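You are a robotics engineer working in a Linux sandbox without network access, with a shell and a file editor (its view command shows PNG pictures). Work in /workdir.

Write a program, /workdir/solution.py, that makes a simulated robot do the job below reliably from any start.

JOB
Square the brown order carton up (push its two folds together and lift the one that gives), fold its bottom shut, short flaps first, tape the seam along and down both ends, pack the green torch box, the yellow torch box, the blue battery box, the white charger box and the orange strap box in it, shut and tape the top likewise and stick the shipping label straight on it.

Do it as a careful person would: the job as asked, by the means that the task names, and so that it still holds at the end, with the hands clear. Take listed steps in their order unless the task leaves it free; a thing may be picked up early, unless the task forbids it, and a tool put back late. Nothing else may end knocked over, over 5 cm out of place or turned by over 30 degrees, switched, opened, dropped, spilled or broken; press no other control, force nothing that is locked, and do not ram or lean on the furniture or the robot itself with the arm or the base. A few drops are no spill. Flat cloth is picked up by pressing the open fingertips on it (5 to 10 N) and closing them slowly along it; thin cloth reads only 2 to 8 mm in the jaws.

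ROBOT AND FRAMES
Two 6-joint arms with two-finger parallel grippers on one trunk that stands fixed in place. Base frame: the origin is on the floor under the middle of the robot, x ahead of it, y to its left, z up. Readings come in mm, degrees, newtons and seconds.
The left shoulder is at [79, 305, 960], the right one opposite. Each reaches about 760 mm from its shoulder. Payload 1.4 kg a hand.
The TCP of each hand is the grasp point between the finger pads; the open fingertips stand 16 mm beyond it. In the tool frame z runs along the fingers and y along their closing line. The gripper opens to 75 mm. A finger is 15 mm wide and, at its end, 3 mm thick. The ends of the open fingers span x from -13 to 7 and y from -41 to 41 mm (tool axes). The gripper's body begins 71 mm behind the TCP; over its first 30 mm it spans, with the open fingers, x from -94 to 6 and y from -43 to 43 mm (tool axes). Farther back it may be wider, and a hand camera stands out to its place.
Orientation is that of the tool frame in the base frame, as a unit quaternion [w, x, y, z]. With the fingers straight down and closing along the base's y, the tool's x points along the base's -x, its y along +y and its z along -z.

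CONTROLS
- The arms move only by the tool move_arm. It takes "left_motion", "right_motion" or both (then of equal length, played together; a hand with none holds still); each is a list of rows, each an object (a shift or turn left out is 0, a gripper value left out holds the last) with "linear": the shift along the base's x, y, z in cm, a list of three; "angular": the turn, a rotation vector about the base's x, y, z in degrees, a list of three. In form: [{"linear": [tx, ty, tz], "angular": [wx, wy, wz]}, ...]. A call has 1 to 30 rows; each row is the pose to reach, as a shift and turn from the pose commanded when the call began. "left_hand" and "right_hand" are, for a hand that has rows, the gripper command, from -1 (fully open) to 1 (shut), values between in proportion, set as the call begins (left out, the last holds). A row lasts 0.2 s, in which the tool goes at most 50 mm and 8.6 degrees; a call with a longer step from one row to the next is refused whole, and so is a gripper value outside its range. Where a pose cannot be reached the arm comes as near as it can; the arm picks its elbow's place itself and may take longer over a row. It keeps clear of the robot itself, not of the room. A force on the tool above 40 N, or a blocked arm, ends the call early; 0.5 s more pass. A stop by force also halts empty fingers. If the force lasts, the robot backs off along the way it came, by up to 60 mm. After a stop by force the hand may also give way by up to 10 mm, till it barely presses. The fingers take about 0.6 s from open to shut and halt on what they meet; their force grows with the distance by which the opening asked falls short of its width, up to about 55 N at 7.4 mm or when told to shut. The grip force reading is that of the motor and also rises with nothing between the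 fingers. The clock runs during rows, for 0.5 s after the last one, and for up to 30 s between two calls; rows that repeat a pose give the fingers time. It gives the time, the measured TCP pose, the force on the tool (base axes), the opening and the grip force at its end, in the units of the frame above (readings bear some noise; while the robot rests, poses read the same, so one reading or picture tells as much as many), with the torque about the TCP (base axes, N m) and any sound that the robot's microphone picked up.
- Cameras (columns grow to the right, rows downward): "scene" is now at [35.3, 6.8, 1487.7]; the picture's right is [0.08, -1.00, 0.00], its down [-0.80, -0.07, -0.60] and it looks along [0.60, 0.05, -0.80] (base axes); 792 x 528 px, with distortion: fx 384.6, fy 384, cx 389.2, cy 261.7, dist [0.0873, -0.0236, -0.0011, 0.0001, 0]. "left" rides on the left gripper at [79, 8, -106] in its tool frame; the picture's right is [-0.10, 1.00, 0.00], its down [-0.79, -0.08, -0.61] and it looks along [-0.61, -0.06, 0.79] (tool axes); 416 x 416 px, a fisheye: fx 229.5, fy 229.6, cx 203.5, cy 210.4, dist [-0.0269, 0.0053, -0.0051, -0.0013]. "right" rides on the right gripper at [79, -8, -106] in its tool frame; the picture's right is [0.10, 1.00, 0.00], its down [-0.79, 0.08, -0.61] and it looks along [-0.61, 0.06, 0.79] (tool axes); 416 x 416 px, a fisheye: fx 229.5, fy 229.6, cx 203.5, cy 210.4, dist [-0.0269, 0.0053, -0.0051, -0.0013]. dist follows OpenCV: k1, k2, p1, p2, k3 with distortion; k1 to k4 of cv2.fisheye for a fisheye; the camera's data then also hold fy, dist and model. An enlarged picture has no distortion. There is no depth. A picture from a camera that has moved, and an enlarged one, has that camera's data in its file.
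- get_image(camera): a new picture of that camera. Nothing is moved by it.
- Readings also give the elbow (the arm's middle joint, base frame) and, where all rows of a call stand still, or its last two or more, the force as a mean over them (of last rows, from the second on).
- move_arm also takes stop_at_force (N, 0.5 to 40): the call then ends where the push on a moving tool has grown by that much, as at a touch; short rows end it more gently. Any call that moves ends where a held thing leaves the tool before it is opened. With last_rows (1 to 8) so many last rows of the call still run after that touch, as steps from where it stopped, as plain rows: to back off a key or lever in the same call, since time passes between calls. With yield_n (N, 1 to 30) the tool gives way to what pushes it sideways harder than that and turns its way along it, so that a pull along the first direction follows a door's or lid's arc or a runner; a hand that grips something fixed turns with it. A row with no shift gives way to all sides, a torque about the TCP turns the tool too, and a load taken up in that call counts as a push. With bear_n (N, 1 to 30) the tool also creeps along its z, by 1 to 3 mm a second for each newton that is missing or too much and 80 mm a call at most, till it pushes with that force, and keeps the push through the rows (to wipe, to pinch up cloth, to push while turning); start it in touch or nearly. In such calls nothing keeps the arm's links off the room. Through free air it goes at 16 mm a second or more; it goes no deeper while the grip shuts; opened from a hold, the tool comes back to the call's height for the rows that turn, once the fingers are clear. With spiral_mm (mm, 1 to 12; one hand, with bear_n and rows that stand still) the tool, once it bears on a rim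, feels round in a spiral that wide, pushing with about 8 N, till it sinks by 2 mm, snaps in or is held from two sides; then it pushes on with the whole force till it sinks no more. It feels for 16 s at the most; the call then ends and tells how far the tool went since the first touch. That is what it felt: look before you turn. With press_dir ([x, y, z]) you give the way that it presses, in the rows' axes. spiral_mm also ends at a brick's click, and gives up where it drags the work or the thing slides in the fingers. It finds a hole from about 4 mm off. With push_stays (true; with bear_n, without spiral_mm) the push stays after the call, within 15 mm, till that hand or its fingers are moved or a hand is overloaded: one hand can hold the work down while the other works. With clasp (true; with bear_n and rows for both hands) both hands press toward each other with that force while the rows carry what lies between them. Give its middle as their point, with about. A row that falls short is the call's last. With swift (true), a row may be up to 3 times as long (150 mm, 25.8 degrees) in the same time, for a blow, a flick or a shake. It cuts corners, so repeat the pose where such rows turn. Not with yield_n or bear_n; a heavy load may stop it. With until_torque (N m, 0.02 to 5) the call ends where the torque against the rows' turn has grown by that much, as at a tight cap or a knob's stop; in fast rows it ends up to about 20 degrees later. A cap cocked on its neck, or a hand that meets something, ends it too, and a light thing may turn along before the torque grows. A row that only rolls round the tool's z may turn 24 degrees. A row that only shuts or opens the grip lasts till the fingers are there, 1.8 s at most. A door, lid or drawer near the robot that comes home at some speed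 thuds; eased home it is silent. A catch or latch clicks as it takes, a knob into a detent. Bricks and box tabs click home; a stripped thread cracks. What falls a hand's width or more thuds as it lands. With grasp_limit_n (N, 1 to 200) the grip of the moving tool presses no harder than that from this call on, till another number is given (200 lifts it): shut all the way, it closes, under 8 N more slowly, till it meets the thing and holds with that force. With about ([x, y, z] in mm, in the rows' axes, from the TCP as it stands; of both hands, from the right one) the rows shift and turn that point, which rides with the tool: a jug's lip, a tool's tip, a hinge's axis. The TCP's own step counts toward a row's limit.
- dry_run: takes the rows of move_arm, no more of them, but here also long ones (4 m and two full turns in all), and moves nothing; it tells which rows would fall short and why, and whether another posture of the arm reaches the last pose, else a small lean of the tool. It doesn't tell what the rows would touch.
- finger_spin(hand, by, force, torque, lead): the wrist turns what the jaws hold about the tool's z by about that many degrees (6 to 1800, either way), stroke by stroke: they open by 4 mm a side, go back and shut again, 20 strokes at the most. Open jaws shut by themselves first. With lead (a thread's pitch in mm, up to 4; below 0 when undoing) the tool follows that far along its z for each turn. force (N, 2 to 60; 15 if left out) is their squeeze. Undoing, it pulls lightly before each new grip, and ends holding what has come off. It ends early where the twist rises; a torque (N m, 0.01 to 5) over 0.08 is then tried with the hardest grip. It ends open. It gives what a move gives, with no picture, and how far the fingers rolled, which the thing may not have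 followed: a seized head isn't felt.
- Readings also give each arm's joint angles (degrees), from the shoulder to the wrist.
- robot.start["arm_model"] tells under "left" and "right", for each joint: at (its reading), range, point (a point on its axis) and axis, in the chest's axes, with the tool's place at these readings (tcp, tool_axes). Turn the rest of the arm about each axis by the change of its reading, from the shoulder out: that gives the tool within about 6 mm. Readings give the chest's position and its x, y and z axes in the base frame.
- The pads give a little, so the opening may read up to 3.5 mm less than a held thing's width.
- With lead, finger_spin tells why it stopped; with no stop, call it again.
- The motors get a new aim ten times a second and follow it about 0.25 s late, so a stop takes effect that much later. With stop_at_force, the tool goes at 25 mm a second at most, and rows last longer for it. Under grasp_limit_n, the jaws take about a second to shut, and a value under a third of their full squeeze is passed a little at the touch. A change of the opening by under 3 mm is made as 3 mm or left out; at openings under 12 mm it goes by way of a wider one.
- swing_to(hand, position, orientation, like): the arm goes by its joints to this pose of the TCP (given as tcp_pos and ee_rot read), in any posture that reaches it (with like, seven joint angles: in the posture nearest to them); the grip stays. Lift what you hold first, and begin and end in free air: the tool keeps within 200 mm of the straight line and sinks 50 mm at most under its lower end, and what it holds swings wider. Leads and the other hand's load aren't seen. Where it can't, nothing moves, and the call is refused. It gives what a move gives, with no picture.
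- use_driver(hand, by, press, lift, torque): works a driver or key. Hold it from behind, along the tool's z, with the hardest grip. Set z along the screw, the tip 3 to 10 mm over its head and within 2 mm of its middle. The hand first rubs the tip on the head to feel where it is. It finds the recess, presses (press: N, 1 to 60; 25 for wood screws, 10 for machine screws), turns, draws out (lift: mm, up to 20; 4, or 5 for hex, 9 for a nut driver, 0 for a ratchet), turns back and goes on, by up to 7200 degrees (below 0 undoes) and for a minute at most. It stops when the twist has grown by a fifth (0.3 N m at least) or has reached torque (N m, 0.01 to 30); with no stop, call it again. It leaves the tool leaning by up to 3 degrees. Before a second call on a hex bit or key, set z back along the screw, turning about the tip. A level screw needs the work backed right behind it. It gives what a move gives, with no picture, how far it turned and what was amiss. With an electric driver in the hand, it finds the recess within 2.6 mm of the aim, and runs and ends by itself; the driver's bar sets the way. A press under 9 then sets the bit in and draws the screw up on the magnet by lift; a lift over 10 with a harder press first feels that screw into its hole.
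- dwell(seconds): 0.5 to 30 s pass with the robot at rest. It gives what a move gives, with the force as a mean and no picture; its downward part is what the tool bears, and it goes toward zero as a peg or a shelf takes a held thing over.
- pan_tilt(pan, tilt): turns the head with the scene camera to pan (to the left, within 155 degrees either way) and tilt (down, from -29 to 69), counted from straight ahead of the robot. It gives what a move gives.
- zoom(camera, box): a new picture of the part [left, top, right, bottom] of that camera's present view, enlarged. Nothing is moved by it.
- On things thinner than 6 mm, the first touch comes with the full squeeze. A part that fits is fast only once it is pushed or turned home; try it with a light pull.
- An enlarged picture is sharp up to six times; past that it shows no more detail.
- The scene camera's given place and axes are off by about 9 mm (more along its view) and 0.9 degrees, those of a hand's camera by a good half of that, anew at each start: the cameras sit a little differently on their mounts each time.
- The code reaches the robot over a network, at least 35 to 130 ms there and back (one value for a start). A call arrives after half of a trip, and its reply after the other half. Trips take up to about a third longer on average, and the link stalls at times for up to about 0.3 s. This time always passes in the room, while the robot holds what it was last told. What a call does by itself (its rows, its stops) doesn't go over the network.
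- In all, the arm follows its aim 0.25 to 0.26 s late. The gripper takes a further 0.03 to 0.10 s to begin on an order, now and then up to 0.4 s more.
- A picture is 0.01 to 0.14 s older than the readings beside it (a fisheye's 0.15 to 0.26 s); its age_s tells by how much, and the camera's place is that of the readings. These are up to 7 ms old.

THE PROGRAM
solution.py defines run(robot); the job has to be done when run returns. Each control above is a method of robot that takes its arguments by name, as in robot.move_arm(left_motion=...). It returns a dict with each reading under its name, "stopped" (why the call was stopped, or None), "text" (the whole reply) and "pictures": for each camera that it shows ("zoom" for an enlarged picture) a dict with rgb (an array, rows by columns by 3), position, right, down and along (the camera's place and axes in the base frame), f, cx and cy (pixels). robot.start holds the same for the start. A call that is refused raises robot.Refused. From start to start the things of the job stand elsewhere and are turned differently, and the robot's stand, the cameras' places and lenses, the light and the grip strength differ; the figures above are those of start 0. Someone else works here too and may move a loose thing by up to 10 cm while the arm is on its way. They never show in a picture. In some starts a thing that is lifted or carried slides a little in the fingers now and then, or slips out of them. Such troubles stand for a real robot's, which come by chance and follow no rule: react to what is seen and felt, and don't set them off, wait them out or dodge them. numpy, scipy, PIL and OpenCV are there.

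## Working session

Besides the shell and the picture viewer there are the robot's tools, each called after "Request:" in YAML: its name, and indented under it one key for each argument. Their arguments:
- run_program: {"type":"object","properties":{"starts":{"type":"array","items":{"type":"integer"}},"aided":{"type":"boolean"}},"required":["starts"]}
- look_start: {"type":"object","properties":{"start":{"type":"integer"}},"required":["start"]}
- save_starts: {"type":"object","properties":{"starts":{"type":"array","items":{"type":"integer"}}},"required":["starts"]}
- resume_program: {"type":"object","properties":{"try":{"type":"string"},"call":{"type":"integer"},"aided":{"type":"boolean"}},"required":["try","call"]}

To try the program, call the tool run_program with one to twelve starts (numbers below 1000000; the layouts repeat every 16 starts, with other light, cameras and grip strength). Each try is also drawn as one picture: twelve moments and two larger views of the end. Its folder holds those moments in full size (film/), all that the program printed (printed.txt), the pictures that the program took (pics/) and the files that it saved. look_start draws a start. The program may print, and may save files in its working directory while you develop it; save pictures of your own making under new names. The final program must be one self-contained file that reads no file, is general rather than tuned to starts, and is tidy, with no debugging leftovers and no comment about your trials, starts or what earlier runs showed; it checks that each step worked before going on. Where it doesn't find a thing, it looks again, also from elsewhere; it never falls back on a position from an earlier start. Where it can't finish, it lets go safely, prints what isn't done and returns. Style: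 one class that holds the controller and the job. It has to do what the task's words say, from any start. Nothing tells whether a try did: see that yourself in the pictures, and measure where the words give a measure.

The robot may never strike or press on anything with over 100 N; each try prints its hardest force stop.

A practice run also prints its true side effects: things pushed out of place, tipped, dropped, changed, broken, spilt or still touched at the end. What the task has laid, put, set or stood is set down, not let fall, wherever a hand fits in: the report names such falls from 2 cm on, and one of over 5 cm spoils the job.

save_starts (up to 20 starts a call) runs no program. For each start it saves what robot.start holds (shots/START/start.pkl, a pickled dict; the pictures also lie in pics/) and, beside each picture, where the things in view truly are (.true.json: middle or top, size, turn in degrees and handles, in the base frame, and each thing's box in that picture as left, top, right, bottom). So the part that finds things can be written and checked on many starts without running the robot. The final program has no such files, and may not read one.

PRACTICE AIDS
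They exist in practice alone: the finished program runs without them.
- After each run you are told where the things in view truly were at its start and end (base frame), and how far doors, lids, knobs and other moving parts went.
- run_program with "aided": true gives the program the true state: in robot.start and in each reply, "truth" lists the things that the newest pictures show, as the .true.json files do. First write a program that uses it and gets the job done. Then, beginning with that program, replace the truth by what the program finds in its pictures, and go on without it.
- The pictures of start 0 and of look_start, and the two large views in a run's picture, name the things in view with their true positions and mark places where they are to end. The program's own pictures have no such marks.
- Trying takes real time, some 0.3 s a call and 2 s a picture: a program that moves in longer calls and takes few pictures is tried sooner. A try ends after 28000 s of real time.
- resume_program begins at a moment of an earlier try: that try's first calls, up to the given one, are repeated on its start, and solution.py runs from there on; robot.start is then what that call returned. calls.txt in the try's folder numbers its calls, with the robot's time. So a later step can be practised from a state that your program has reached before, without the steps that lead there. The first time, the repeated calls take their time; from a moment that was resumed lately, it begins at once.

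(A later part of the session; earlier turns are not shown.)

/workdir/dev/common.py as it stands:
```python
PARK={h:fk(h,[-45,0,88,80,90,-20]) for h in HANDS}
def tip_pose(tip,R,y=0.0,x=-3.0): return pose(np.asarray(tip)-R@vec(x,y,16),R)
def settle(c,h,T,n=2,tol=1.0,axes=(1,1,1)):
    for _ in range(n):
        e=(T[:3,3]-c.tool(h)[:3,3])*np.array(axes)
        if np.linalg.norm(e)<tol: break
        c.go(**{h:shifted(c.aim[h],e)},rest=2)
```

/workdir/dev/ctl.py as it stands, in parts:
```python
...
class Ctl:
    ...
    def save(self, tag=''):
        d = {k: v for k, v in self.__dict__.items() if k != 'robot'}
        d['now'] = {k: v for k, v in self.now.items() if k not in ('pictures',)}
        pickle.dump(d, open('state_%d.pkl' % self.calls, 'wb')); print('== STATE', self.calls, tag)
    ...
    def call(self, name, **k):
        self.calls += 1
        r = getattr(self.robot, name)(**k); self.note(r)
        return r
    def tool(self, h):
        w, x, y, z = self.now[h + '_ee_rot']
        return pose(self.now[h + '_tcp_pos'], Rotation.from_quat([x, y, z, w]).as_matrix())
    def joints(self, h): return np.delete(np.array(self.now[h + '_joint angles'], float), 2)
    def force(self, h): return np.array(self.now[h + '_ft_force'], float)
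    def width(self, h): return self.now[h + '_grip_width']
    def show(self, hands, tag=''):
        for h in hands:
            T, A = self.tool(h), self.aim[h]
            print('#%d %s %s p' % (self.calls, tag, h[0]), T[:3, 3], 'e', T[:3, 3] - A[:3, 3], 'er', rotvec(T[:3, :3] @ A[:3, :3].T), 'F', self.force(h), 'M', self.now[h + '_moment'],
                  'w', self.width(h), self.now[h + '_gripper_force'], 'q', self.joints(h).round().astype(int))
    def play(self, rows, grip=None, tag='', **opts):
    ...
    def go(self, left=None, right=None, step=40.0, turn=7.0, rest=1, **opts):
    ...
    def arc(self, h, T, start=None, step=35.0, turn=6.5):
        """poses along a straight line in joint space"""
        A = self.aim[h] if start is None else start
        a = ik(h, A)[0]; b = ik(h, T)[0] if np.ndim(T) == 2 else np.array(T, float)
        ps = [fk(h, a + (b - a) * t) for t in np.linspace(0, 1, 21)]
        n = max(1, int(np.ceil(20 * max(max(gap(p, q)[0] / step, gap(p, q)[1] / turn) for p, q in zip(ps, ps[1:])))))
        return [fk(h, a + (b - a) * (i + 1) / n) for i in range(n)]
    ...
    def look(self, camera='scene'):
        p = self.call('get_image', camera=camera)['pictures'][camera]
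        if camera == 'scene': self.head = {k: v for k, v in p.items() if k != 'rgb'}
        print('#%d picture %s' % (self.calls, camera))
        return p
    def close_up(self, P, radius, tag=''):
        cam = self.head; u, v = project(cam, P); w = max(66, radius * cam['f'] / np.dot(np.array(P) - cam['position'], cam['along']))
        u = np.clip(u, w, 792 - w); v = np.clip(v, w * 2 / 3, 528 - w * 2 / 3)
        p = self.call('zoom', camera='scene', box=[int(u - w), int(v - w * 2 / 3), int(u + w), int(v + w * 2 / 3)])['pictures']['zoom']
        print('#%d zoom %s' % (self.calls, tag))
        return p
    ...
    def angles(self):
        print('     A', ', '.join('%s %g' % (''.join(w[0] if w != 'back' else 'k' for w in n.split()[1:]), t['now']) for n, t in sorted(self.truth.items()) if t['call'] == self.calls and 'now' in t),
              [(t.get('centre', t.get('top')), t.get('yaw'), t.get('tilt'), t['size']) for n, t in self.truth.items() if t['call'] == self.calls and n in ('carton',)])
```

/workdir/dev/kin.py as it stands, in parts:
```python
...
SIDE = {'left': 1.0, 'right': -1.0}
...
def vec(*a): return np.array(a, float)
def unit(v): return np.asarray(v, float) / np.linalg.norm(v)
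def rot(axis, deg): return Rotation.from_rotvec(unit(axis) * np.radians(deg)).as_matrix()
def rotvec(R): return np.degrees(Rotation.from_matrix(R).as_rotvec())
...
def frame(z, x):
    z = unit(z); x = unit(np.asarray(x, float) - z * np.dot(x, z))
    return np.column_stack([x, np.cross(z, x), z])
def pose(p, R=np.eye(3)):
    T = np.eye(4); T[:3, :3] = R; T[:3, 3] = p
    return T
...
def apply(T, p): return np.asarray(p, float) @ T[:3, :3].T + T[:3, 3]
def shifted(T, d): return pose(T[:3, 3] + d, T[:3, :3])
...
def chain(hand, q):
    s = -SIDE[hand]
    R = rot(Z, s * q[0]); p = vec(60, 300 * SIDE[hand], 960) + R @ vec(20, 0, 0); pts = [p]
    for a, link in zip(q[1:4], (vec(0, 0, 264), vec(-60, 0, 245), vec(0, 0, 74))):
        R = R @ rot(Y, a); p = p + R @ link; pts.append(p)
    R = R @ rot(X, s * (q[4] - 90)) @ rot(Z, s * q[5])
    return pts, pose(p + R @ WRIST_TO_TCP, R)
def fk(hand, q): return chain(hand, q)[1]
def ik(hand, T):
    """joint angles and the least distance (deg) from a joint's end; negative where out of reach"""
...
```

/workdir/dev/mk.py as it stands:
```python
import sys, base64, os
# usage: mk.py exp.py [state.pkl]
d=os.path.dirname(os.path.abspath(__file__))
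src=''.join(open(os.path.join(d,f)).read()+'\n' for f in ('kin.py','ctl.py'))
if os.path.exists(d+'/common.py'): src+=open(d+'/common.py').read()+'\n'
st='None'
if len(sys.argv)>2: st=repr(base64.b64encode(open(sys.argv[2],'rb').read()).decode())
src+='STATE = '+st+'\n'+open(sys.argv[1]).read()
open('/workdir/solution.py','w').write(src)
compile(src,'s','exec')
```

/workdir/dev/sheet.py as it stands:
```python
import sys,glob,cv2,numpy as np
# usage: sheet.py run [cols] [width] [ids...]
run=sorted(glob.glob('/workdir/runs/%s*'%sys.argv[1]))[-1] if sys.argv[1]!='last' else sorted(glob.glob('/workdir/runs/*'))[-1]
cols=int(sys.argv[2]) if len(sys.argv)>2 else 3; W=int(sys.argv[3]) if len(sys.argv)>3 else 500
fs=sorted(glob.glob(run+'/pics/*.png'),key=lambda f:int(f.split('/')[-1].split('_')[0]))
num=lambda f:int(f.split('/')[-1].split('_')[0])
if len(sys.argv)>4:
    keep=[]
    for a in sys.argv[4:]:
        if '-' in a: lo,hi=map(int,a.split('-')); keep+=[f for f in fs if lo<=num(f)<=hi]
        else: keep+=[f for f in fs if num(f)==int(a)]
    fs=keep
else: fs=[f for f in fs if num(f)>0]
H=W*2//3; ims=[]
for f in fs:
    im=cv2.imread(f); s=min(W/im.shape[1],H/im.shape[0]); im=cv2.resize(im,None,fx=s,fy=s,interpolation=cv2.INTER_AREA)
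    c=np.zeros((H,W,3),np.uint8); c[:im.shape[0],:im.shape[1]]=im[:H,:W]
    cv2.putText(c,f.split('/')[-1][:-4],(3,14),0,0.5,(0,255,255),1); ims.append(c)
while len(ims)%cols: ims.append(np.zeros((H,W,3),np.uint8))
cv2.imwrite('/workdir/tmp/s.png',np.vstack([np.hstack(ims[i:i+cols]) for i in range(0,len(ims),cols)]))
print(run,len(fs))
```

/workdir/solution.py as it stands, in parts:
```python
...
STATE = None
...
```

```bash
cd /workdir; cat >> dev/kin.py <<'EOF'

STIFFNESS = np.array([80.0, 80.0, 80.0, 10.0, 10.0, 10.0])
def joint_axes(hand, q):
    s = -SIDE[hand]; pts, T = chain(hand, q)
    R1 = rot(Z, s * q[0]); R4 = R1 @ rot(Y, q[1] + q[2] + q[3])
    axes = [s * Z, R1[:, 1], R1[:, 1], R1[:, 1], s * R4[:, 0], s * T[:3, 2]]
    return np.array(axes), np.array([vec(60, 300 * SIDE[hand], 960), pts[0], pts[1], pts[2], pts[3], pts[3]])
def loaded(hand, T, *pushes):
    """the pose to command so that the tool rests at T while it gives each (force, point) to the world"""
    q = ik(hand, T)[0]; axes, pts = joint_axes(hand, q)
    tau = sum(np.einsum('ij,ij->i', axes, np.cross(np.asarray(p) - pts, F)) for F, p in pushes) / 1000
    return fk(hand, q + np.degrees(tau / STIFFNESS))
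EOF
python3 - <<'EOF'
import re
s=open('/workdir/dev/ctl.py').read()
s=s.replace("    def show(self, hands, tag=''):","""    def push(self, h, P=None):
        q = self.joints(h); d = np.radians(ik(h, self.aim[h])[0] - q) * STIFFNESS; axes, pts = joint_axes(h, q)
        J = np.cross(axes, (self.tool(h)[:3, 3] if P is None else P) - pts) / 1000; w = np.array([1, 1, 1, 3, 3, 3.])[:, None]
        return np.linalg.lstsq(J * w, d * w[:, 0], rcond=None)[0]
    def show(self, hands, tag=''):""")
s=s.replace("""'er', rotvec(T[:3, :3] @ A[:3, :3].T), 'F', self.force(h), 'M', self.now[h + '_moment'],
                  'w', self.width(h), self.now[h + '_gripper_force'], 'q', self.joints(h).round().astype(int))""","""'F', self.force(h), 'P', self.push(h),
                  'w', self.width(h), 'q', self.joints(h).round().astype(int))""")
open('/workdir/dev/ctl.py','w').write(s)
EOF
cat > dev/e2.py <<'EOF'
def run(robot):
    c=Ctl(robot,STATE)
    c.go(left=c.arc('left',PARK['left']),right=c.arc('right',PARK['right']))
    c.look()
    ins=c.truth['carton inside']; yaw=ins['yaw']+90
    C=pose(vec(*ins['top'][:2],740),rot(Z,yaw)); C=shifted(C,C[:3,0]*42)   # front wall's middle, on the table
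    RC=C[:3,:3]
    RL=RC@rot(X,-15)@frame(-Z,-X)
    def rpose(a,extra=0,F=0):
        fold=vec(0,-127-180*np.cos(np.radians(a)),4+180*np.sin(np.radians(a)))
        R=rot(X,25+(a-2)*20/88)@frame(-Z,-X)
        d=np.interp(a,[2,12,90],[12,25,30])
        off=np.interp(a,[2,30,90],[37.5,37.5,0])
        T=C@pose(fold+R@vec(0,off+extra,d-16),R)
        f=unit(vec(0,127,0)-fold)*F
        return loaded('right',T,(RC@f,apply(C,fold)))
    L0=tip_pose(apply(C,[0,145,1]),RL); R0=shifted(rpose(2),RC@vec(0,-18,0))
    c.go(left=c.arc('left',shifted(L0,vec(0,0,60))),grip={'left':0})
    c.go(right=c.arc('right',shifted(R0,vec(0,0,60))))
    c.go(left=shifted(L0,vec(0,0,20)),right=shifted(R0,vec(0,0,20)),step=15,rest=2)
    c.go(left=shifted(L0,vec(0,0,-4)),right=shifted(R0,vec(0,0,-4)),step=5,rest=3)
    mid=apply(C,[0,-90,40])
    tip=apply(C,[0,131,0]); L1=tip_pose(tip,RL)
    lp=lambda F: loaded('left',L1,(RC@vec(0,-F,-2.5),tip))
    c.go(left=lp(10),right=shifted(rpose(2,0,10),vec(0,0,-2)),step=8,rest=3)
    c.close_up(mid,300); c.angles(); c.save('pushed')
    for a,F in ((5,10),(9,10),(14,9),(20,8),(35,5),(50,3),(70,2),(90,1),(105,1)):
        c.go(right=rpose(a,0,F),left=lp(F),step=8,rest=3)
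        c.close_up(mid,300); c.angles()
    c.save('squared')
    c.go(right=shifted(c.aim['right'],vec(0,-80,40)),step=10,rest=3)
    c.close_up(mid,300); c.angles()
EOF
python3 dev/mk.py dev/e2.py
```

```text
(no output)
```

Request:
run_program:
  starts: [8]
  aided: true

```text
start 8: the program ran to its end; ended at 42 s after 28 calls; force stops 1, the hardest at 40 N; side effects: od carton right is still touched; od carton left is still touched; picture: runs/005_start8/film.png
truly, at the start (base frame, mm): green torch box middle [645.0, 503.0, 776.0], turned -95.0 degrees; brown order carton inside top [377.0, 236.0, 833.0], turned -95.0 degrees; yellow torch box middle [555.0, 511.0, 776.0], turned -95.0 degrees; blue battery box middle [480.0, 570.0, 759.0], turned -95.0 degrees; white charger box middle [471.0, 467.0, 765.0], turned -95.0 degrees; orange strap box middle [405.0, 525.0, 760.0], turned -95.0 degrees; shipping label middle [470.0, -363.0, 823.0], turned -90.0 degrees; brown order carton back bottom flap middle [310.0, 61.0, 752.0], turned to 0.0 degrees (shut 90.0, open 0.0); brown order carton back wall middle [404.0, 53.0, 752.0], turned to 178.0 degrees (shut 90.0, open 0.0); brown order carton back top flap middle [497.0, 45.0, 752.0], turned to 0.0 degrees (shut 90.0, open 0.0); red tape gun middle [403.0, -208.0, 777.0], turned 0.0 degrees; brown order carton front bottom flap middle [326.0, 240.0, 742.0], turned to 0.0 degrees (shut 90.0, open 0.0); brown order carton left bottom flap middle [333.0, 275.0, 749.0], turned to 0.0 degrees (shut 90.0, open 0.0); brown order carton left wall middle [422.0, 267.0, 749.0], turned to 2.0 degrees (shut 90.0, open 0.0); brown order carton front top flap middle [513.0, 224.0,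 742.0], turned to 0.0 degrees (shut 90.0, open 0.0); packing tools board middle [405.0, -293.0, 744.0], turned -90.0 degrees
truly, at the end (base frame, mm): brown order carton middle [431.0, 282.0, 772.0], turned -93.0 degrees; green torch box middle [645.0, 503.0, 776.0], turned -95.0 degrees; brown order carton inside top [391.0, 306.0, 861.0], turned -93.0 degrees; yellow torch box middle [555.0, 511.0, 776.0], turned -95.0 degrees; blue battery box middle [480.0, 570.0, 759.0], turned -95.0 degrees; white charger box middle [471.0, 467.0, 765.0], turned -95.0 degrees; orange strap box middle [405.0, 525.0, 760.0], turned -95.0 degrees; shipping label middle [470.0, -363.0, 823.0], turned -90.0 degrees; brown order carton left wall middle [434.0, 329.0, 794.0], turned to 18.5 degrees (shut 90.0, open 0.0); brown order carton right wall middle [421.0, 84.0, 851.0], turned to 18.5 degrees (shut 90.0, open 0.0); brown order carton back wall middle [424.0, 131.0, 873.0], turned to 161.5 degrees (shut 90.0, open 0.0); brown order carton left bottom flap middle [344.0, 333.0, 794.0], turned to 0.0 degrees (shut 90.0, open 0.0); brown order carton right top flap middle [511.0, 80.0, 851.0], turned to -0.0 degrees (shut 90.0, open 0.0); brown order carton left top flap middle [524.0, 324.0, 794.0], turned to 0.0 degrees (shut 90.0, open 0.0); order board middle [525.0, 514.0, 744.0], turned -95.0 degrees; brown order carton right bottom flap middle [332.0, 89.0, 851.0], turned to -0.0 degrees (shut 90.0, open 0.0)
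truly, parts that move: brown order carton back bottom flap turns from 90 (shut) to 0 (open) degrees: 0 at the start, 0 to 0 on the way, 0 at the end; brown order carton back wall turns from 90 (shut) to 0 (open) degrees: 178 at the start, 154.7 to 178 on the way, 161.5 at the end; brown order carton back top flap turns from 90 (shut) to 0 (open) degrees: 0 at the start, 0 to 0 on the way, 0 at the end; brown order carton front bottom flap turns from 90 (shut) to 0 (open) degrees: 0 at the start, 0 to 0 on the way, 0 at the end; brown order carton left bottom flap turns from 90 (shut) to 0 (open) degrees: 0 at the start, 0 to 0 on the way, 0 at the end; brown order carton left wall turns from 90 (shut) to 0 (open) degrees: 2 at the start, 2 to 25.3 on the way, 18.5 at the end; brown order carton front top flap turns from 90 (shut) to 0 (open) degrees: 0 at the start, 0 to 0 on the way, 0 at the end; brown order carton left top flap turns from 90 (shut) to 0 (open) degrees: 0 at the start, 0 to 0 on the way, 0 at the end
, 4, [250.0, 96.0, 4.0])]
#17  l p [426.5 362.7 756.2] e [ 8.  19.9  3.4] F [1.5 4.6 3.5] P [-0.5 -4.5 -2.8] w 0.0 q [-14  50  86  49  75 -20]
#17  r p [398.4  -3.7 853.3] e [ -1.7 -14.7 -11. ] F [ 0.7 -1.2 -0.7] P [0.  3.2 0.9] w 75.0 q [28 36 94 30 63 38]
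#18 zoom 
     A kbf 0, ktf 0, kw 178, lbf 0, ltf 0, lw 2, rbf -0, rw 2 [([420.0, 239.0, 772.0], -95.0, 14, [250.0, 96.0, 4.0])]
#19  l p [426.9 363.5 756.1] e [ 5.  10.5  4.8] F [0.7 1.7 2.2] P [-0.3 -2.4 -2.7] w 0.0 q [-14  51  86  49  75 -20]
#19  r p [400.6  15.3 879.6] e [  0.2 -10.8  -9.9] F [ 1.  -1.2 -0.7] P [-0.3  2.3  1.1] w 75.0 q [30 35 90 33 62 40]
#20 zoom 
     A kbf 0, ktf 0, kw 177.9, lbf 0, ltf 0, lw 2.1, rbf -0, rw 2.1 [([420.0, 241.0, 783.0], -95.0, 19, [250.0, 96.0, 4.0])]
#21  l p [427.3 364.  756.1] e [3.8 5.9 5.4] F [1.9 1.2 2.8] P [-0.3 -1.5 -2.5] w 0.0 q [-14  51  86  48  75 -20]
#21  r p [405.6  52.1 909.7] e [  2.3 -14.3  -1.1] F [-1.3 -4.9  1.3] P [ 0.3  5.2 -2.2] w 75.0 q [33 36 84 34 60 45]
#22 zoom 
     A kbf 0, ktf 0, kw 177.9, fbf 0, lbf 0, ltf 0, lw 2.1, rbf -0, rw 2.1 []
#23  l p [429.8 384.6 756.2] e [ 4.6 21.3  6.1] F [0.  4.  3.5] P [ 0.1 -4.5 -3.5] w 0.0 q [-15  50  86  48  79 -21]
#23  r p [417.3  80.5 917. ] e [  9.4 -36.5   4.7] F [ -1.9 -13.3   5.5] P [ 1.3 14.5 -6.8] w 75.0 q [34 40 76 35 60 50]
#24 zoom 
     A kbf 0, ktf 0, kw 177.7, fbf 0, lbf 0, ltf 0, lw 2.3, rbf -0 [([427.0, 269.0, 797.0], -93.0, 26, [250.0, 96.0, 4.0])]
   ! ['stops so far: 1, the hardest at 40 N', 'stopped in row 7 (right hand): the force on the tool passed its limit at 40 N (the readings are from after the stop); the commanded pose is now the measured one']
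   STOPPED stopped in row 7 (right hand): the force on the tool passed its limit at 40 N (the readings are from after the stop); the commanded pose is now the measured one
#25  l p [433.4 411.9 757. ] e [0. 0. 0.] F [ 0.9  2.5 -0.5] P [-0.   0.1  0.1] w 0.0 q [-16  50  85  46  85 -21]
#25  r p [425.2 102.2 893.5] e [0. 0. 0.] F [5.2 0.3 0. ] P [ 0.  -0.1  0.2] w 75.0 q [37 46 70 36 64 53]
#26 zoom 
     A kbf 0, ktf 0, kw 154.7, lbf 0, ltf 0, lw 25.3, rbf -0, rw 25.3 [([431.0, 287.0, 772.0], -93.0, 14, [250.0, 96.0, 4.0])]
== STATE 26 squared
   ! ['stops so far: 1, the hardest at 40 N']
#27  r p [427.7  30.7 931.4] e [ 2.5  8.5 -2.1] F [ 1.3  0.1 -0.5] P [-1.  -3.6  2. ] w 75.0 q [29 36 79 39 59 46]
#28 zoom 
     A kw 161.5, lbf 0, ltf 0, lw 18.5, rbf -0, rtf -0, rw 18.5 [([431.0, 282.0, 772.0], -93.0, 14, [250.0, 96.0, 4.0])]
```

```bash
cd /workdir; python3 dev/sheet.py last 4 400; grep -E "^ +A|^#(7|9|11) " runs/*/printed.txt | tail -18 | cut -d: -f2 | cut -c1-170
```

```text
/workdir/runs/005_start8 12
     A ktf 0, kw 178, fbf 0, ftf 0, lbf 0, ltf 0, lw 2 [([420.0, 237.0, 742.0], -96.0, 0, [250.0, 96.0, 4.0])]
#7  l p [426.3 360.3 756.5] e [16.5 42.3 -1.3] F [1.2 9.5 2.5] P [-1.  -9.1 -2.6] w 0.0 q [-14  51  86  49  73 -20]
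#7  r p [398.5 -34.5 774.8] e [ -8.  -40.2 -20.5] F [-2.4 -9.4  1. ] P [ 0.8  9.9 -1.4] w 75.0 q [26 43 99 22 67 34]
     A kbf 0, ktf 0, kw 178, fbf 0, ftf 0, lbf 0, ltf 0, lw 2 [([420.0, 234.0, 742.0], -95.0, 0, [250.0, 96.0, 4.0])]
#9  l p [426.2 360.3 756.5] e [16.4 42.3 -1.3] F [ 1.8 10.1  2.5] P [-1.  -9.1 -2.6] w 0.0 q [-14  51  86  49  73 -20]
#9  r p [397.2 -34.1 775. ] e [ -8.7 -40.5 -27.4] F [-0.7 -8.1 -0.9] P [0.4 8.6 1.7] w 75.0 q [27 43 99 22 67 34]
     A kbf 0, ktf 0, kw 178, fbf 0, ftf 0, lbf 0, ltf 0, lw 2 [([419.0, 234.0, 742.0], -95.0, 0, [250.0, 96.0, 4.0])]
#11  l p [426.2 360.3 756.5] e [16.4 42.3 -1.3] F [ 2.5 10.1  3.1] P [-0.9 -9.1 -2.6] w 0.0 q [-14  51  86  49  74 -20]
#11  r p [396.  -33.6 780.4] e [ -9.1 -41.8 -28.9] F [-0.1 -9.4 -1.2] P [0.5 8.9 1.7] w 75.0 q [27 42 99 23 67 34]
     A kbf 0, ktf 0, kw 178, fbf 0, ftf 0, lbf 0, ltf 0, lw 2 [([419.0, 234.0, 743.0], -95.0, 1, [250.0, 96.0, 4.0])]
     A kbf 0, ktf 0, kw 178, fbf 0, ftf 0, lbf 0, ltf 0, lw 2 [([419.0, 234.0, 746.0], -95.0, 2, [250.0, 96.0, 4.0])]
     A kbf 0, ktf 0, kw 178, fbf 0, lbf 0, ltf 0, lw 2, rbf -0 [([418.0, 235.0, 751.0], -96.0, 4, [250.0, 96.0, 4.0])]
     A kbf 0, ktf 0, kw 178, lbf 0, ltf 0, lw 2, rbf -0, rw 2 [([420.0, 239.0, 772.0], -95.0, 14, [250.0, 96.0, 4.0])]
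     A kbf 0, ktf 0, kw 177.9, lbf 0, ltf 0, lw 2.1, rbf -0, rw 2.1 [([420.0, 241.0, 783.0], -95.0, 19, [250.0, 96.0, 4.0])]
     A kbf 0, ktf 0, kw 177.9, fbf 0, lbf 0, ltf 0, lw 2.1, rbf -0, rw 2.1 []
     A kbf 0, ktf 0, kw 177.7, fbf 0, lbf 0, ltf 0, lw 2.3, rbf -0 [([427.0, 269.0, 797.0], -93.0, 26, [250.0, 96.0, 4.0])]
     A kbf 0, ktf 0, kw 154.7, lbf 0, ltf 0, lw 25.3, rbf -0, rw 25.3 [([431.0, 287.0, 772.0], -93.0, 14, [250.0, 96.0, 4.0])]
     A kw 161.5, lbf 0, ltf 0, lw 18.5, rbf -0, rtf -0, rw 18.5 [([431.0, 282.0, 772.0], -93.0, 14, [250.0, 96.0, 4.0])]
```

View /workdir/tmp/s.png

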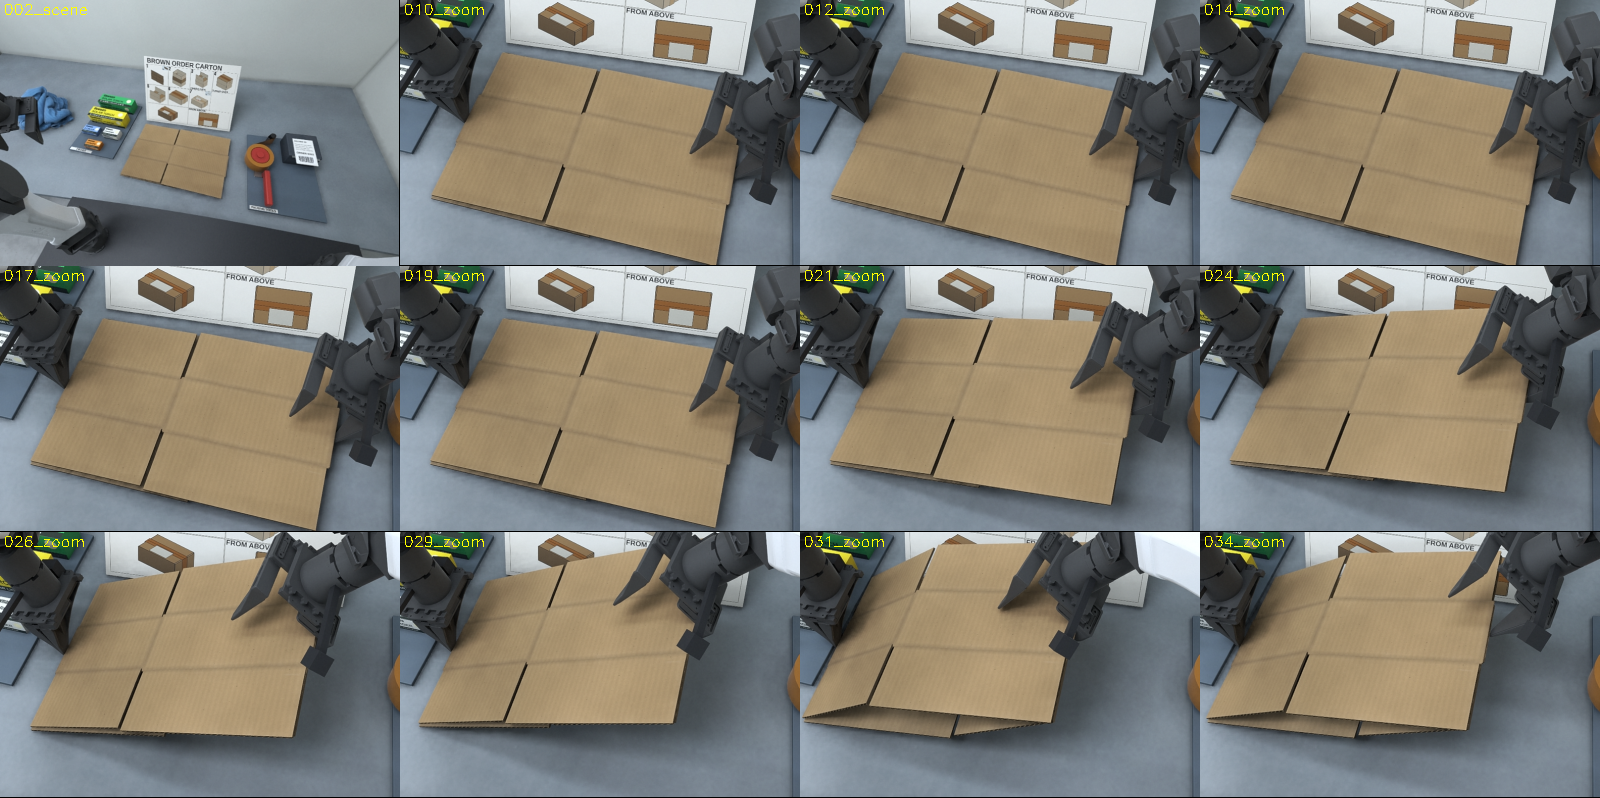

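```bash
cd /workdir; cat > dev/e2b.py <<'EOF'
def run(robot):
    c=Ctl(robot,STATE)
    C=pose(vec(377,236,740),rot(Z,-5)); C=shifted(C,C[:3,0]*42)
    RC=C[:3,:3]
    RL=RC@rot(X,-15)@frame(-Z,-X)
    mid=apply(C,[0,-90,40])
    tip=apply(C,[0,131,0]); L1=tip_pose(tip,RL)
    def both(F,tilt,t=30,d=18,D=432):
        u=rot(X,-tilt)@Y
        fold=vec(0,127,4)-D*u; R=rot(X,t)@frame(-Z,-X)
        T=C@pose(fold+R@vec(0,37.5,d-16),R)
        return dict(left=loaded('left',L1,(RC@(-F*u*vec(1,1,0.3)+vec(0,0,-2.5)),tip)),right=loaded('right',T,(RC@(F*u+vec(0,0,1)),apply(C,fold))))
    c.go(**both(10,4,32),step=8,rest=2)
    c.go(**both(10,9,45),step=8,rest=2)
    for F in (13,16,19,22,25,28,31,34,37):
        ok=c.go(**both(F,9,45),step=5,rest=3)
        c.close_up(mid,300); c.angles()
        if not ok or c.truth['carton back wall']['now']<165: break
    c.save('popped')
EOF
python3 dev/mk.py dev/e2b.py runs/005_start8/state_8.pkl
```

```text
(no output)
```

Request:
resume_program:
  try: "005_start8"
  call: 8
  aided: true

```text
start 8: the program ran to its end; ended at 43 s after 20 calls; force stops 0; side effects: od carton is still touched; od carton right is still touched; od carton left is still touched; od carton back is still touched; picture: runs/006_start8/film.png
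truly, at the start (base frame, mm): green torch box middle [645.0, 503.0, 776.0], turned -95.0 degrees; brown order carton inside top [377.0, 236.0, 833.0], turned -95.0 degrees; yellow torch box middle [555.0, 511.0, 776.0], turned -95.0 degrees; blue battery box middle [480.0, 570.0, 759.0], turned -95.0 degrees; white charger box middle [471.0, 467.0, 765.0], turned -95.0 degrees; orange strap box middle [405.0, 525.0, 760.0], turned -95.0 degrees; shipping label middle [470.0, -363.0, 823.0], turned -90.0 degrees; brown order carton back bottom flap middle [310.0, 61.0, 752.0], turned to 0.0 degrees (shut 90.0, open 0.0); brown order carton back wall middle [404.0, 53.0, 752.0], turned to 178.0 degrees (shut 90.0, open 0.0); brown order carton back top flap middle [497.0, 45.0, 752.0], turned to 0.0 degrees (shut 90.0, open 0.0); red tape gun middle [403.0, -208.0, 777.0], turned 0.0 degrees; brown order carton front bottom flap middle [326.0, 240.0, 742.0], turned to 0.0 degrees (shut 90.0, open 0.0); brown order carton left bottom flap middle [333.0, 275.0, 749.0], turned to 0.0 degrees (shut 90.0, open 0.0); brown order carton left wall middle [422.0, 267.0, 749.0], turned to 2.0 degrees (shut 90.0, open 0.0); brown order carton front top flap middle [513.0, 224.0, 742.0], turned to 0.0 degrees (shut 90.0, open 0.0); packing tools board middle [405.0, -293.0, 744.0], turned -90.0 degrees
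truly, at the end (base frame, mm): brown order carton middle [412.0, 194.0, 773.0], turned -92.0 degrees; green torch box middle [645.0, 503.0, 776.0], turned -95.0 degrees; brown order carton inside top [371.0, 219.0, 862.0], turned -92.0 degrees; yellow torch box middle [555.0, 511.0, 776.0], turned -95.0 degrees; blue battery box middle [480.0, 570.0, 759.0], turned -95.0 degrees; white charger box middle [471.0, 467.0, 765.0], turned -95.0 degrees; orange strap box middle [405.0, 525.0, 760.0], turned -95.0 degrees; shipping label middle [470.0, -363.0, 823.0], turned -90.0 degrees; brown order carton right wall middle [405.0, -6.0, 847.0], turned to 13.9 degrees (shut 90.0, open 0.0); brown order carton back wall middle [406.0, 37.0, 862.0], turned to 166.1 degrees (shut 90.0, open 0.0); brown order carton left wall middle [413.0, 238.0, 788.0], turned to 13.9 degrees (shut 90.0, open 0.0); brown order carton right bottom flap middle [315.0, -3.0, 847.0], turned to -0.0 degrees (shut 90.0, open 0.0); brown order carton back top flap middle [500.0, 34.0, 862.0], turned to 0.0 degrees (shut 90.0, open 0.0); brown order carton back bottom flap middle [313.0, 40.0, 862.0], turned to 0.0 degrees (shut 90.0, open 0.0); brown order carton left bottom flap middle [323.0, 241.0, 788.0], turned to 0.0 degrees (shut 90.0, open 0.0); brown order carton left top flap middle [503.0, 235.0, 788.0], turned to 0.0 degrees (shut 90.0, open 0.0)
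truly, parts that move: brown order carton back bottom flap turns from 90 (shut) to 0 (open) degrees: 0 at the start, 0 to 0 on the way, 0 at the end; brown order carton back wall turns from 90 (shut) to 0 (open) degrees: 178 at the start, 165.5 to 178 on the way, 166.1 at the end; brown order carton back top flap turns from 90 (shut) to 0 (open) degrees: 0 at the start, 0 to 0 on the way, 0 at the end; brown order carton front bottom flap turns from 90 (shut) to 0 (open) degrees: 0 at the start, 0 to 0 on the way, 0 at the end; brown order carton left bottom flap turns from 90 (shut) to 0 (open) degrees: 0 at the start, 0 to 0 on the way, 0 at the end; brown order carton left wall turns from 90 (shut) to 0 (open) degrees: 2 at the start, 2 to 14.5 on the way, 13.9 at the end; brown order carton front top flap turns from 90 (shut) to 0 (open) degrees: 0 at the start, 0 to 0.1 on the way, 0.1 at the end; brown order carton left top flap turns from 90 (shut) to 0 (open) degrees: 0 at the start, 0 to 0 on the way, 0 at the end
  43  37]
#16 zoom 
     A kbf 0, ktf 0, kw 177.9, lbf 0, ltf 0, lw 2.1, rbf -0, rw 2.1 [([413.0, 199.0, 778.0], -93.0, 17, [250.0, 96.0, 4.0])]
#17  l p [412.5 321.3 759.2] e [ 22.2  57.5 -19.8] F [ 1.2 13.2 -1.3] P [ -1.9 -13.6   0.3] w 0.0 q [-12  52  87  52  67 -18]
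#17  r p [403.3  -3.6 876. ] e [ 11.9 -25.   -8.2] F [  0.3 -12.4   3.1] P [-0.3 12.3 -2.4] w 75.0 q [ 23  33 107   7  42  37]
#18 zoom 
     A kbf 0, ktf 0, kw 177.8, lbf 0, ltf 0, lw 2.2, rbf -0, rw 2.2 [([413.0, 199.0, 780.0], -92.0, 18, [250.0, 96.0, 4.0])]
#19  l p [412.2 320.4 759.2] e [ 26.5  69.2 -26.2] F [ 1.6 15.8 -1.4] P [ -2.2 -16.8   0.8] w 0.0 q [-12  52  87  52  67 -18]
#19  r p [404.   -1.4 880.9] e [ 14.8 -29.9  -9.7] F [ -1.  -15.3   5.3] P [-0.3 15.3 -2.9] w 75.0 q [ 23  33 106   6  41  37]
#20 zoom 
     A kbf 0, ktf 0, kw 177.8, lbf 0, ltf 0, lw 2.2, rbf -0, rw 2.2 [([413.0, 199.0, 781.0], -92.0, 18, [250.0, 96.0, 4.0])]
#21  l p [410.5 317.4 759.2] e [ 29.2  78.4 -33.1] F [ 2.1 17.9 -1.3] P [ -2.6 -19.2   1.1] w 0.0 q [-12  52  88  52  66 -18]
#21  r p [403.6   0.8 884.6] e [ 16.9 -34.6 -12.4] F [ -0.1 -18.    3.6] P [-0.2 17.7 -3. ] w 75.0 q [ 23  33 107   5  40  38]
#22 zoom 
     A kbf 0, ktf 0, kw 165.5, lbf 0, ltf 0, lw 14.5, rbf -0, rw 14.5 [([412.0, 195.0, 771.0], -92.0, 14, [250.0, 96.0, 4.0])]
#23  l p [410.1 316.7 759.4] e [ 32.9  89.4 -40.1] F [ 0.5 19.9 -1.1] P [ -2.9 -22.3   1.5] w 0.0 q [-12  52  87  52  66 -18]
#23  r p [403.8   1.2 885.5] e [ 20.  -40.7 -17.9] F [  0.  -19.    5.4] P [-0.2 20.8 -2.8] w 75.0 q [ 23  33 106   5  40  38]
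#24 zoom 
     A kbf 0, ktf 0, kw 165.5, lbf 0, ltf 0, lw 14.5, rbf -0, rw 14.5 [([412.0, 194.0, 772.0], -92.0, 14, [250.0, 96.0, 4.0])]
#25  l p [409.8 315.7 759.6] e [ 36.4  99.6 -47.6] F [ 2.4 23.5 -2.5] P [ -3.4 -25.4   1.6] w 0.0 q [-12  52  87  52  66 -18]
#25  r p [403.8   2.  887. ] e [ 23.2 -46.3 -22.9] F [ -1.3 -22.6   6.4] P [-0.2 23.7 -2.8] w 75.0 q [ 23  32 106   5  40  38]
#26 zoom 
     A kbf 0, ktf 0, kw 165.7, lbf 0, ltf 0, lw 14.3, rbf -0, rw 14.3 [([412.0, 194.0, 772.0], -92.0, 14, [250.0, 96.0, 4.0])]
#27  l p [409.6 314.7 759.6] e [ 39.6 109.3 -55.5] F [ 2.2 27.9 -1.3] P [ -3.8 -28.3   2. ] w 0.0 q [-12  52  87  53  66 -18]
#27  r p [403.8   2.8 888.1] e [ 26.6 -51.5 -28.2] F [ -1.2 -25.7   6.9] P [-0.3 26.5 -2.4] w 75.0 q [ 23  32 106   5  40  38]
#28 zoom 
     A kbf 0, ktf 0, kw 166.1, lbf 0, ltf 0, lw 13.9, rbf -0, rw 13.9 [([412.0, 194.0, 773.0], -92.0, 14, [250.0, 96.0, 4.0])]
== STATE 28 popped
```

```bash
cd /workdir; python3 dev/sheet.py last 4 400; cat $(ls -d runs/* | tail -1)/printed.txt | grep -v zoom | cut -c1-150 | head -24
```

```text
/workdir/runs/006_start8 10
#9  l p [424.6 348.6 756.3] e [14.7 30.5 -2. ] F [-0.4  5.   3.9] P [-1.3 -6.6 -1.7] w 0.0 q [-14  51  87  49  72 -19]
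#9  r p [400.8 -19.6 802.9] e [ -2.9 -23.2 -18.3] F [ 0.1 -3.9 -0.1] P [0.2 5.5 1.2] w 75.0 q [ 25  40 102  17  59  35]
#10  l p [417.4 328.2 760.9] e [7.2 9.8 2.1] F [0.1 1.8 1. ] P [-0.9 -2.5 -2. ] w 0.0 q [-12  51  87  51  68 -19]
#10  r p [396.2 -10.6 855. ] e [-0.3 -1.5 -4.5] F [ 1.3 -0.6 -0.7] P [-0.1 -0.3  1.2] w 75.0 q [ 23  34 107  10  46  36]
#11  l p [414.9 325.4 759.3] e [ 9.8 21.3 -3.6] F [1.9 4.6 0.9] P [-1.  -5.  -0.9] w 0.0 q [-12  51  87  51  68 -18]
#11  r p [397.8  -8.6 859. ] e [ 2.  -7.4 -6.6] F [ 1.5 -2.4 -0.3] P [-0.3  2.6  0.5] w 75.0 q [ 23  34 107   9  45  36]
     A kbf 0, ktf 0, kw 177.9, lbf 0, ltf 0, lw 2.1, rbf -0, rw 2.1 [([413.0, 200.0, 776.0], -94.0, 16, [250.0, 96.0, 4.0])]
#13  l p [413.4 323.6 759. ] e [13.3 33.3 -8.7] F [ 1.1  7.  -1.1] P [-1.2 -7.6 -0.2] w 0.0 q [-12  51  88  51  67 -18]
#13  r p [400.8  -7.2 864.9] e [  6.1 -13.8  -6.8] F [-0.3 -5.6  0.1] P [-0.4  6.  -0.7] w 75.0 q [ 23  33 107   8  44  36]
     A kbf 0, ktf 0, kw 177.9, lbf 0, ltf 0, lw 2.1, rbf -0, rw 2.1 [([413.0, 199.0, 778.0], -93.0, 17, [250.0, 96.0, 4.0])]
#15  l p [413.1 322.1 759. ] e [ 18.   45.3 -14.1] F [2.  9.8 0.1] P [ -1.5 -10.6   0.2] w 0.0 q [-12  52  87  52  67 -18]
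#15  r p [401.4  -5.8 869. ] e [  8.2 -19.9  -8.9] F [ 1.8 -9.5  2.2] P [-0.3  9.  -1.4] w 75.0 q [ 23  33 107   6  43  37]
     A kbf 0, ktf 0, kw 177.9, lbf 0, ltf 0, lw 2.1, rbf -0, rw 2.1 [([413.0, 199.0, 778.0], -93.0, 17, [250.0, 96.0, 4.0])]
#17  l p [412.5 321.3 759.2] e [ 22.2  57.5 -19.8] F [ 1.2 13.2 -1.3] P [ -1.9 -13.6   0.3] w 0.0 q [-12  52  87  52  67 -18]
#17  r p [403.3  -3.6 876. ] e [ 11.9 -25.   -8.2] F [  0.3 -12.4   3.1] P [-0.3 12.3 -2.4] w 75.0 q [ 23  33 107   7  42  37]
     A kbf 0, ktf 0, kw 177.8, lbf 0, ltf 0, lw 2.2, rbf -0, rw 2.2 [([413.0, 199.0, 780.0], -92.0, 18, [250.0, 96.0, 4.0])]
#19  l p [412.2 320.4 759.2] e [ 26.5  69.2 -26.2] F [ 1.6 15.8 -1.4] P [ -2.2 -16.8   0.8] w 0.0 q [-12  52  87  52  67 -18]
#19  r p [404.   -1.4 880.9] e [ 14.8 -29.9  -9.7] F [ -1.  -15.3   5.3] P [-0.3 15.3 -2.9] w 75.0 q [ 23  33 106   6  41  37]
     A kbf 0, ktf 0, kw 177.8, lbf 0, ltf 0, lw 2.2, rbf -0, rw 2.2 [([413.0, 199.0, 781.0], -92.0, 18, [250.0, 96.0, 4.0])]
#21  l p [410.5 317.4 759.2] e [ 29.2  78.4 -33.1] F [ 2.1 17.9 -1.3] P [ -2.6 -19.2   1.1] w 0.0 q [-12  52  88  52  66 -18]
#21  r p [403.6   0.8 884.6] e [ 16.9 -34.6 -12.4] F [ -0.1 -18.    3.6] P [-0.2 17.7 -3. ] w 75.0 q [ 23  33 107   5  40  38]
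     A kbf 0, ktf 0, kw 165.5, lbf 0, ltf 0, lw 14.5, rbf -0, rw 14.5 [([412.0, 195.0, 771.0], -92.0, 14, [250.0, 96.0, 4.0])]
#23  l p [410.1 316.7 759.4] e [ 32.9  89.4 -40.1] F [ 0.5 19.9 -1.1] P [ -2.9 -22.3   1.5] w 0.0 q [-12  52  87  52  66 -18]
#23  r p [403.8   1.2 885.5] e [ 20.  -40.7 -17.9] F [  0.  -19.    5.4] P [-0.2 20.8 -2.8] w 75.0 q [ 23  33 106   5  40  38]
```

View /workdir/tmp/s.png

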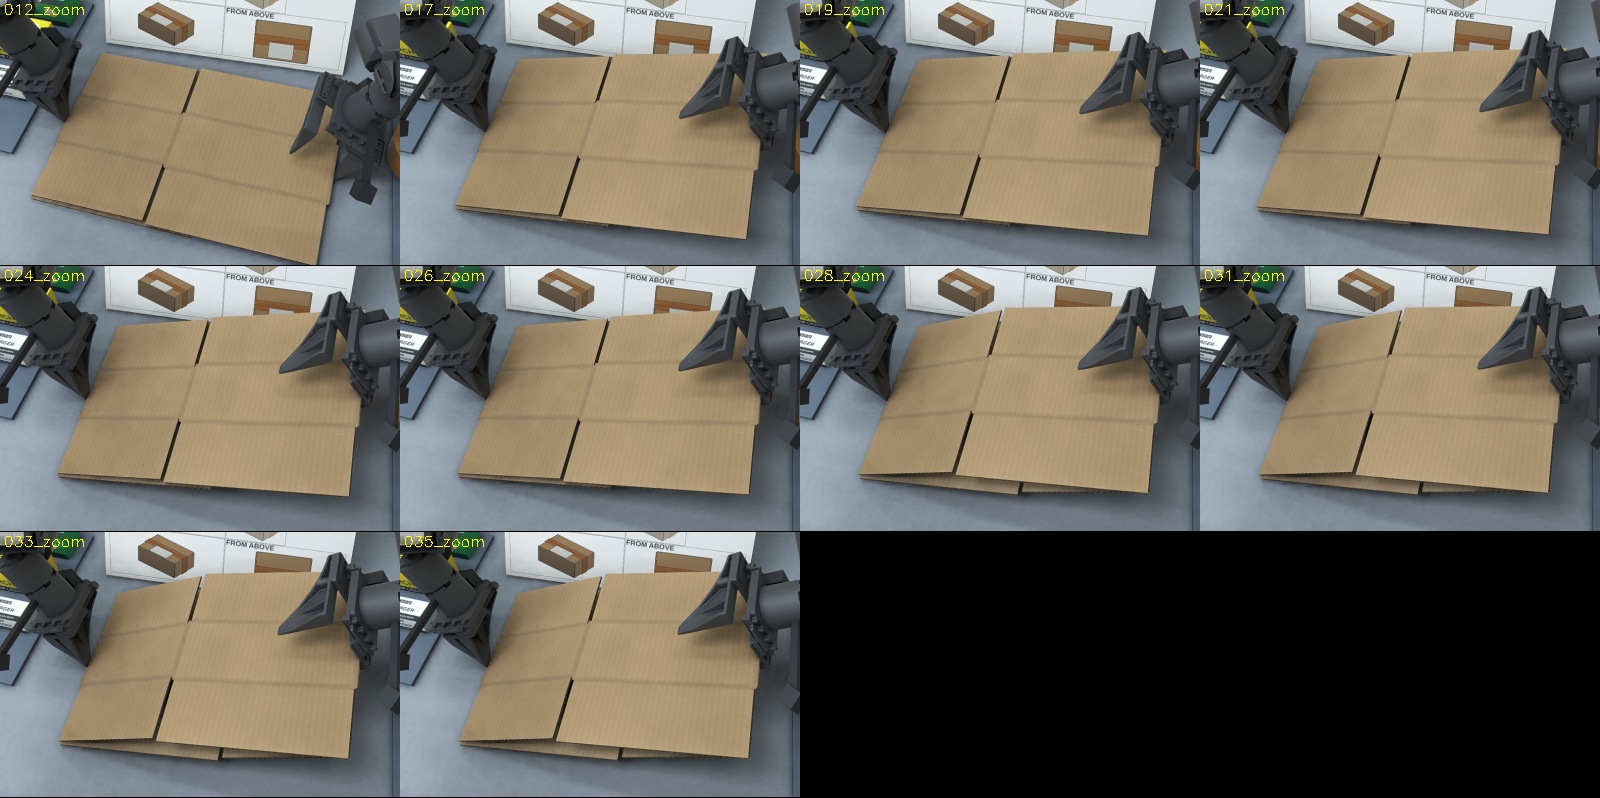

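```bash
cd /workdir; cat > dev/e2c.py <<'EOF'
def run(robot):
    c=Ctl(robot,STATE)
    C=pose(vec(377,236,740),rot(Z,-5)); C=shifted(C,C[:3,0]*42)
    RC=C[:3,:3]
    RL=RC@rot(X,-20)@frame(-Z,-X)
    mid=apply(C,[0,-90,40])
    tip=apply(C,[0,129,0]); L1=tip_pose(tip,RL)
    def both(F,a,t=25,d=18,off=37.5,Fl=None):
        fold=vec(0,-127-180*np.cos(np.radians(a)),4+180*np.sin(np.radians(a))); u=unit(vec(0,127,4)-fold); R=rot(X,t)@frame(-Z,-X)
        T=C@pose(fold+R@vec(0,off,d-16),R)
        return dict(left=loaded('left',L1,(RC@(-F*u*vec(1,1,0.3)+vec(0,0,-2.5)),tip)),right=loaded('right',T,(RC@(F*u+vec(0,0,1)),apply(C,fold))))
    c.go(**both(10,10),step=8,rest=1)
    c.go(**both(10,20),step=8,rest=1)
    for F in (18,22,26):
        ok=c.go(**both(F,20),step=6,rest=3)
        c.close_up(mid,300); c.angles()
        if not ok or c.truth['carton back wall']['now']<172: break
    c.go(**both(3,22),step=12,rest=2)
    for a,t,d,off in ((40,20,20,37.5),(60,25,28,25),(75,35,34,12),(90,45,36,0)):
        c.go(**both(2,a,t,d,off),step=8,rest=2)
    c.close_up(mid,300); c.angles(); c.save('90')
    A=c.aim['right']; L=c.aim['left']
    c.go(right=shifted(A,vec(0,-40,25)),step=8,rest=5)
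    c.close_up(mid,300); c.angles()
    c.call('dwell',seconds=20)
    c.close_up(mid,300); c.angles()
EOF
python3 dev/mk.py dev/e2c.py runs/005_start8/state_8.pkl
```

```text
(no output)
```

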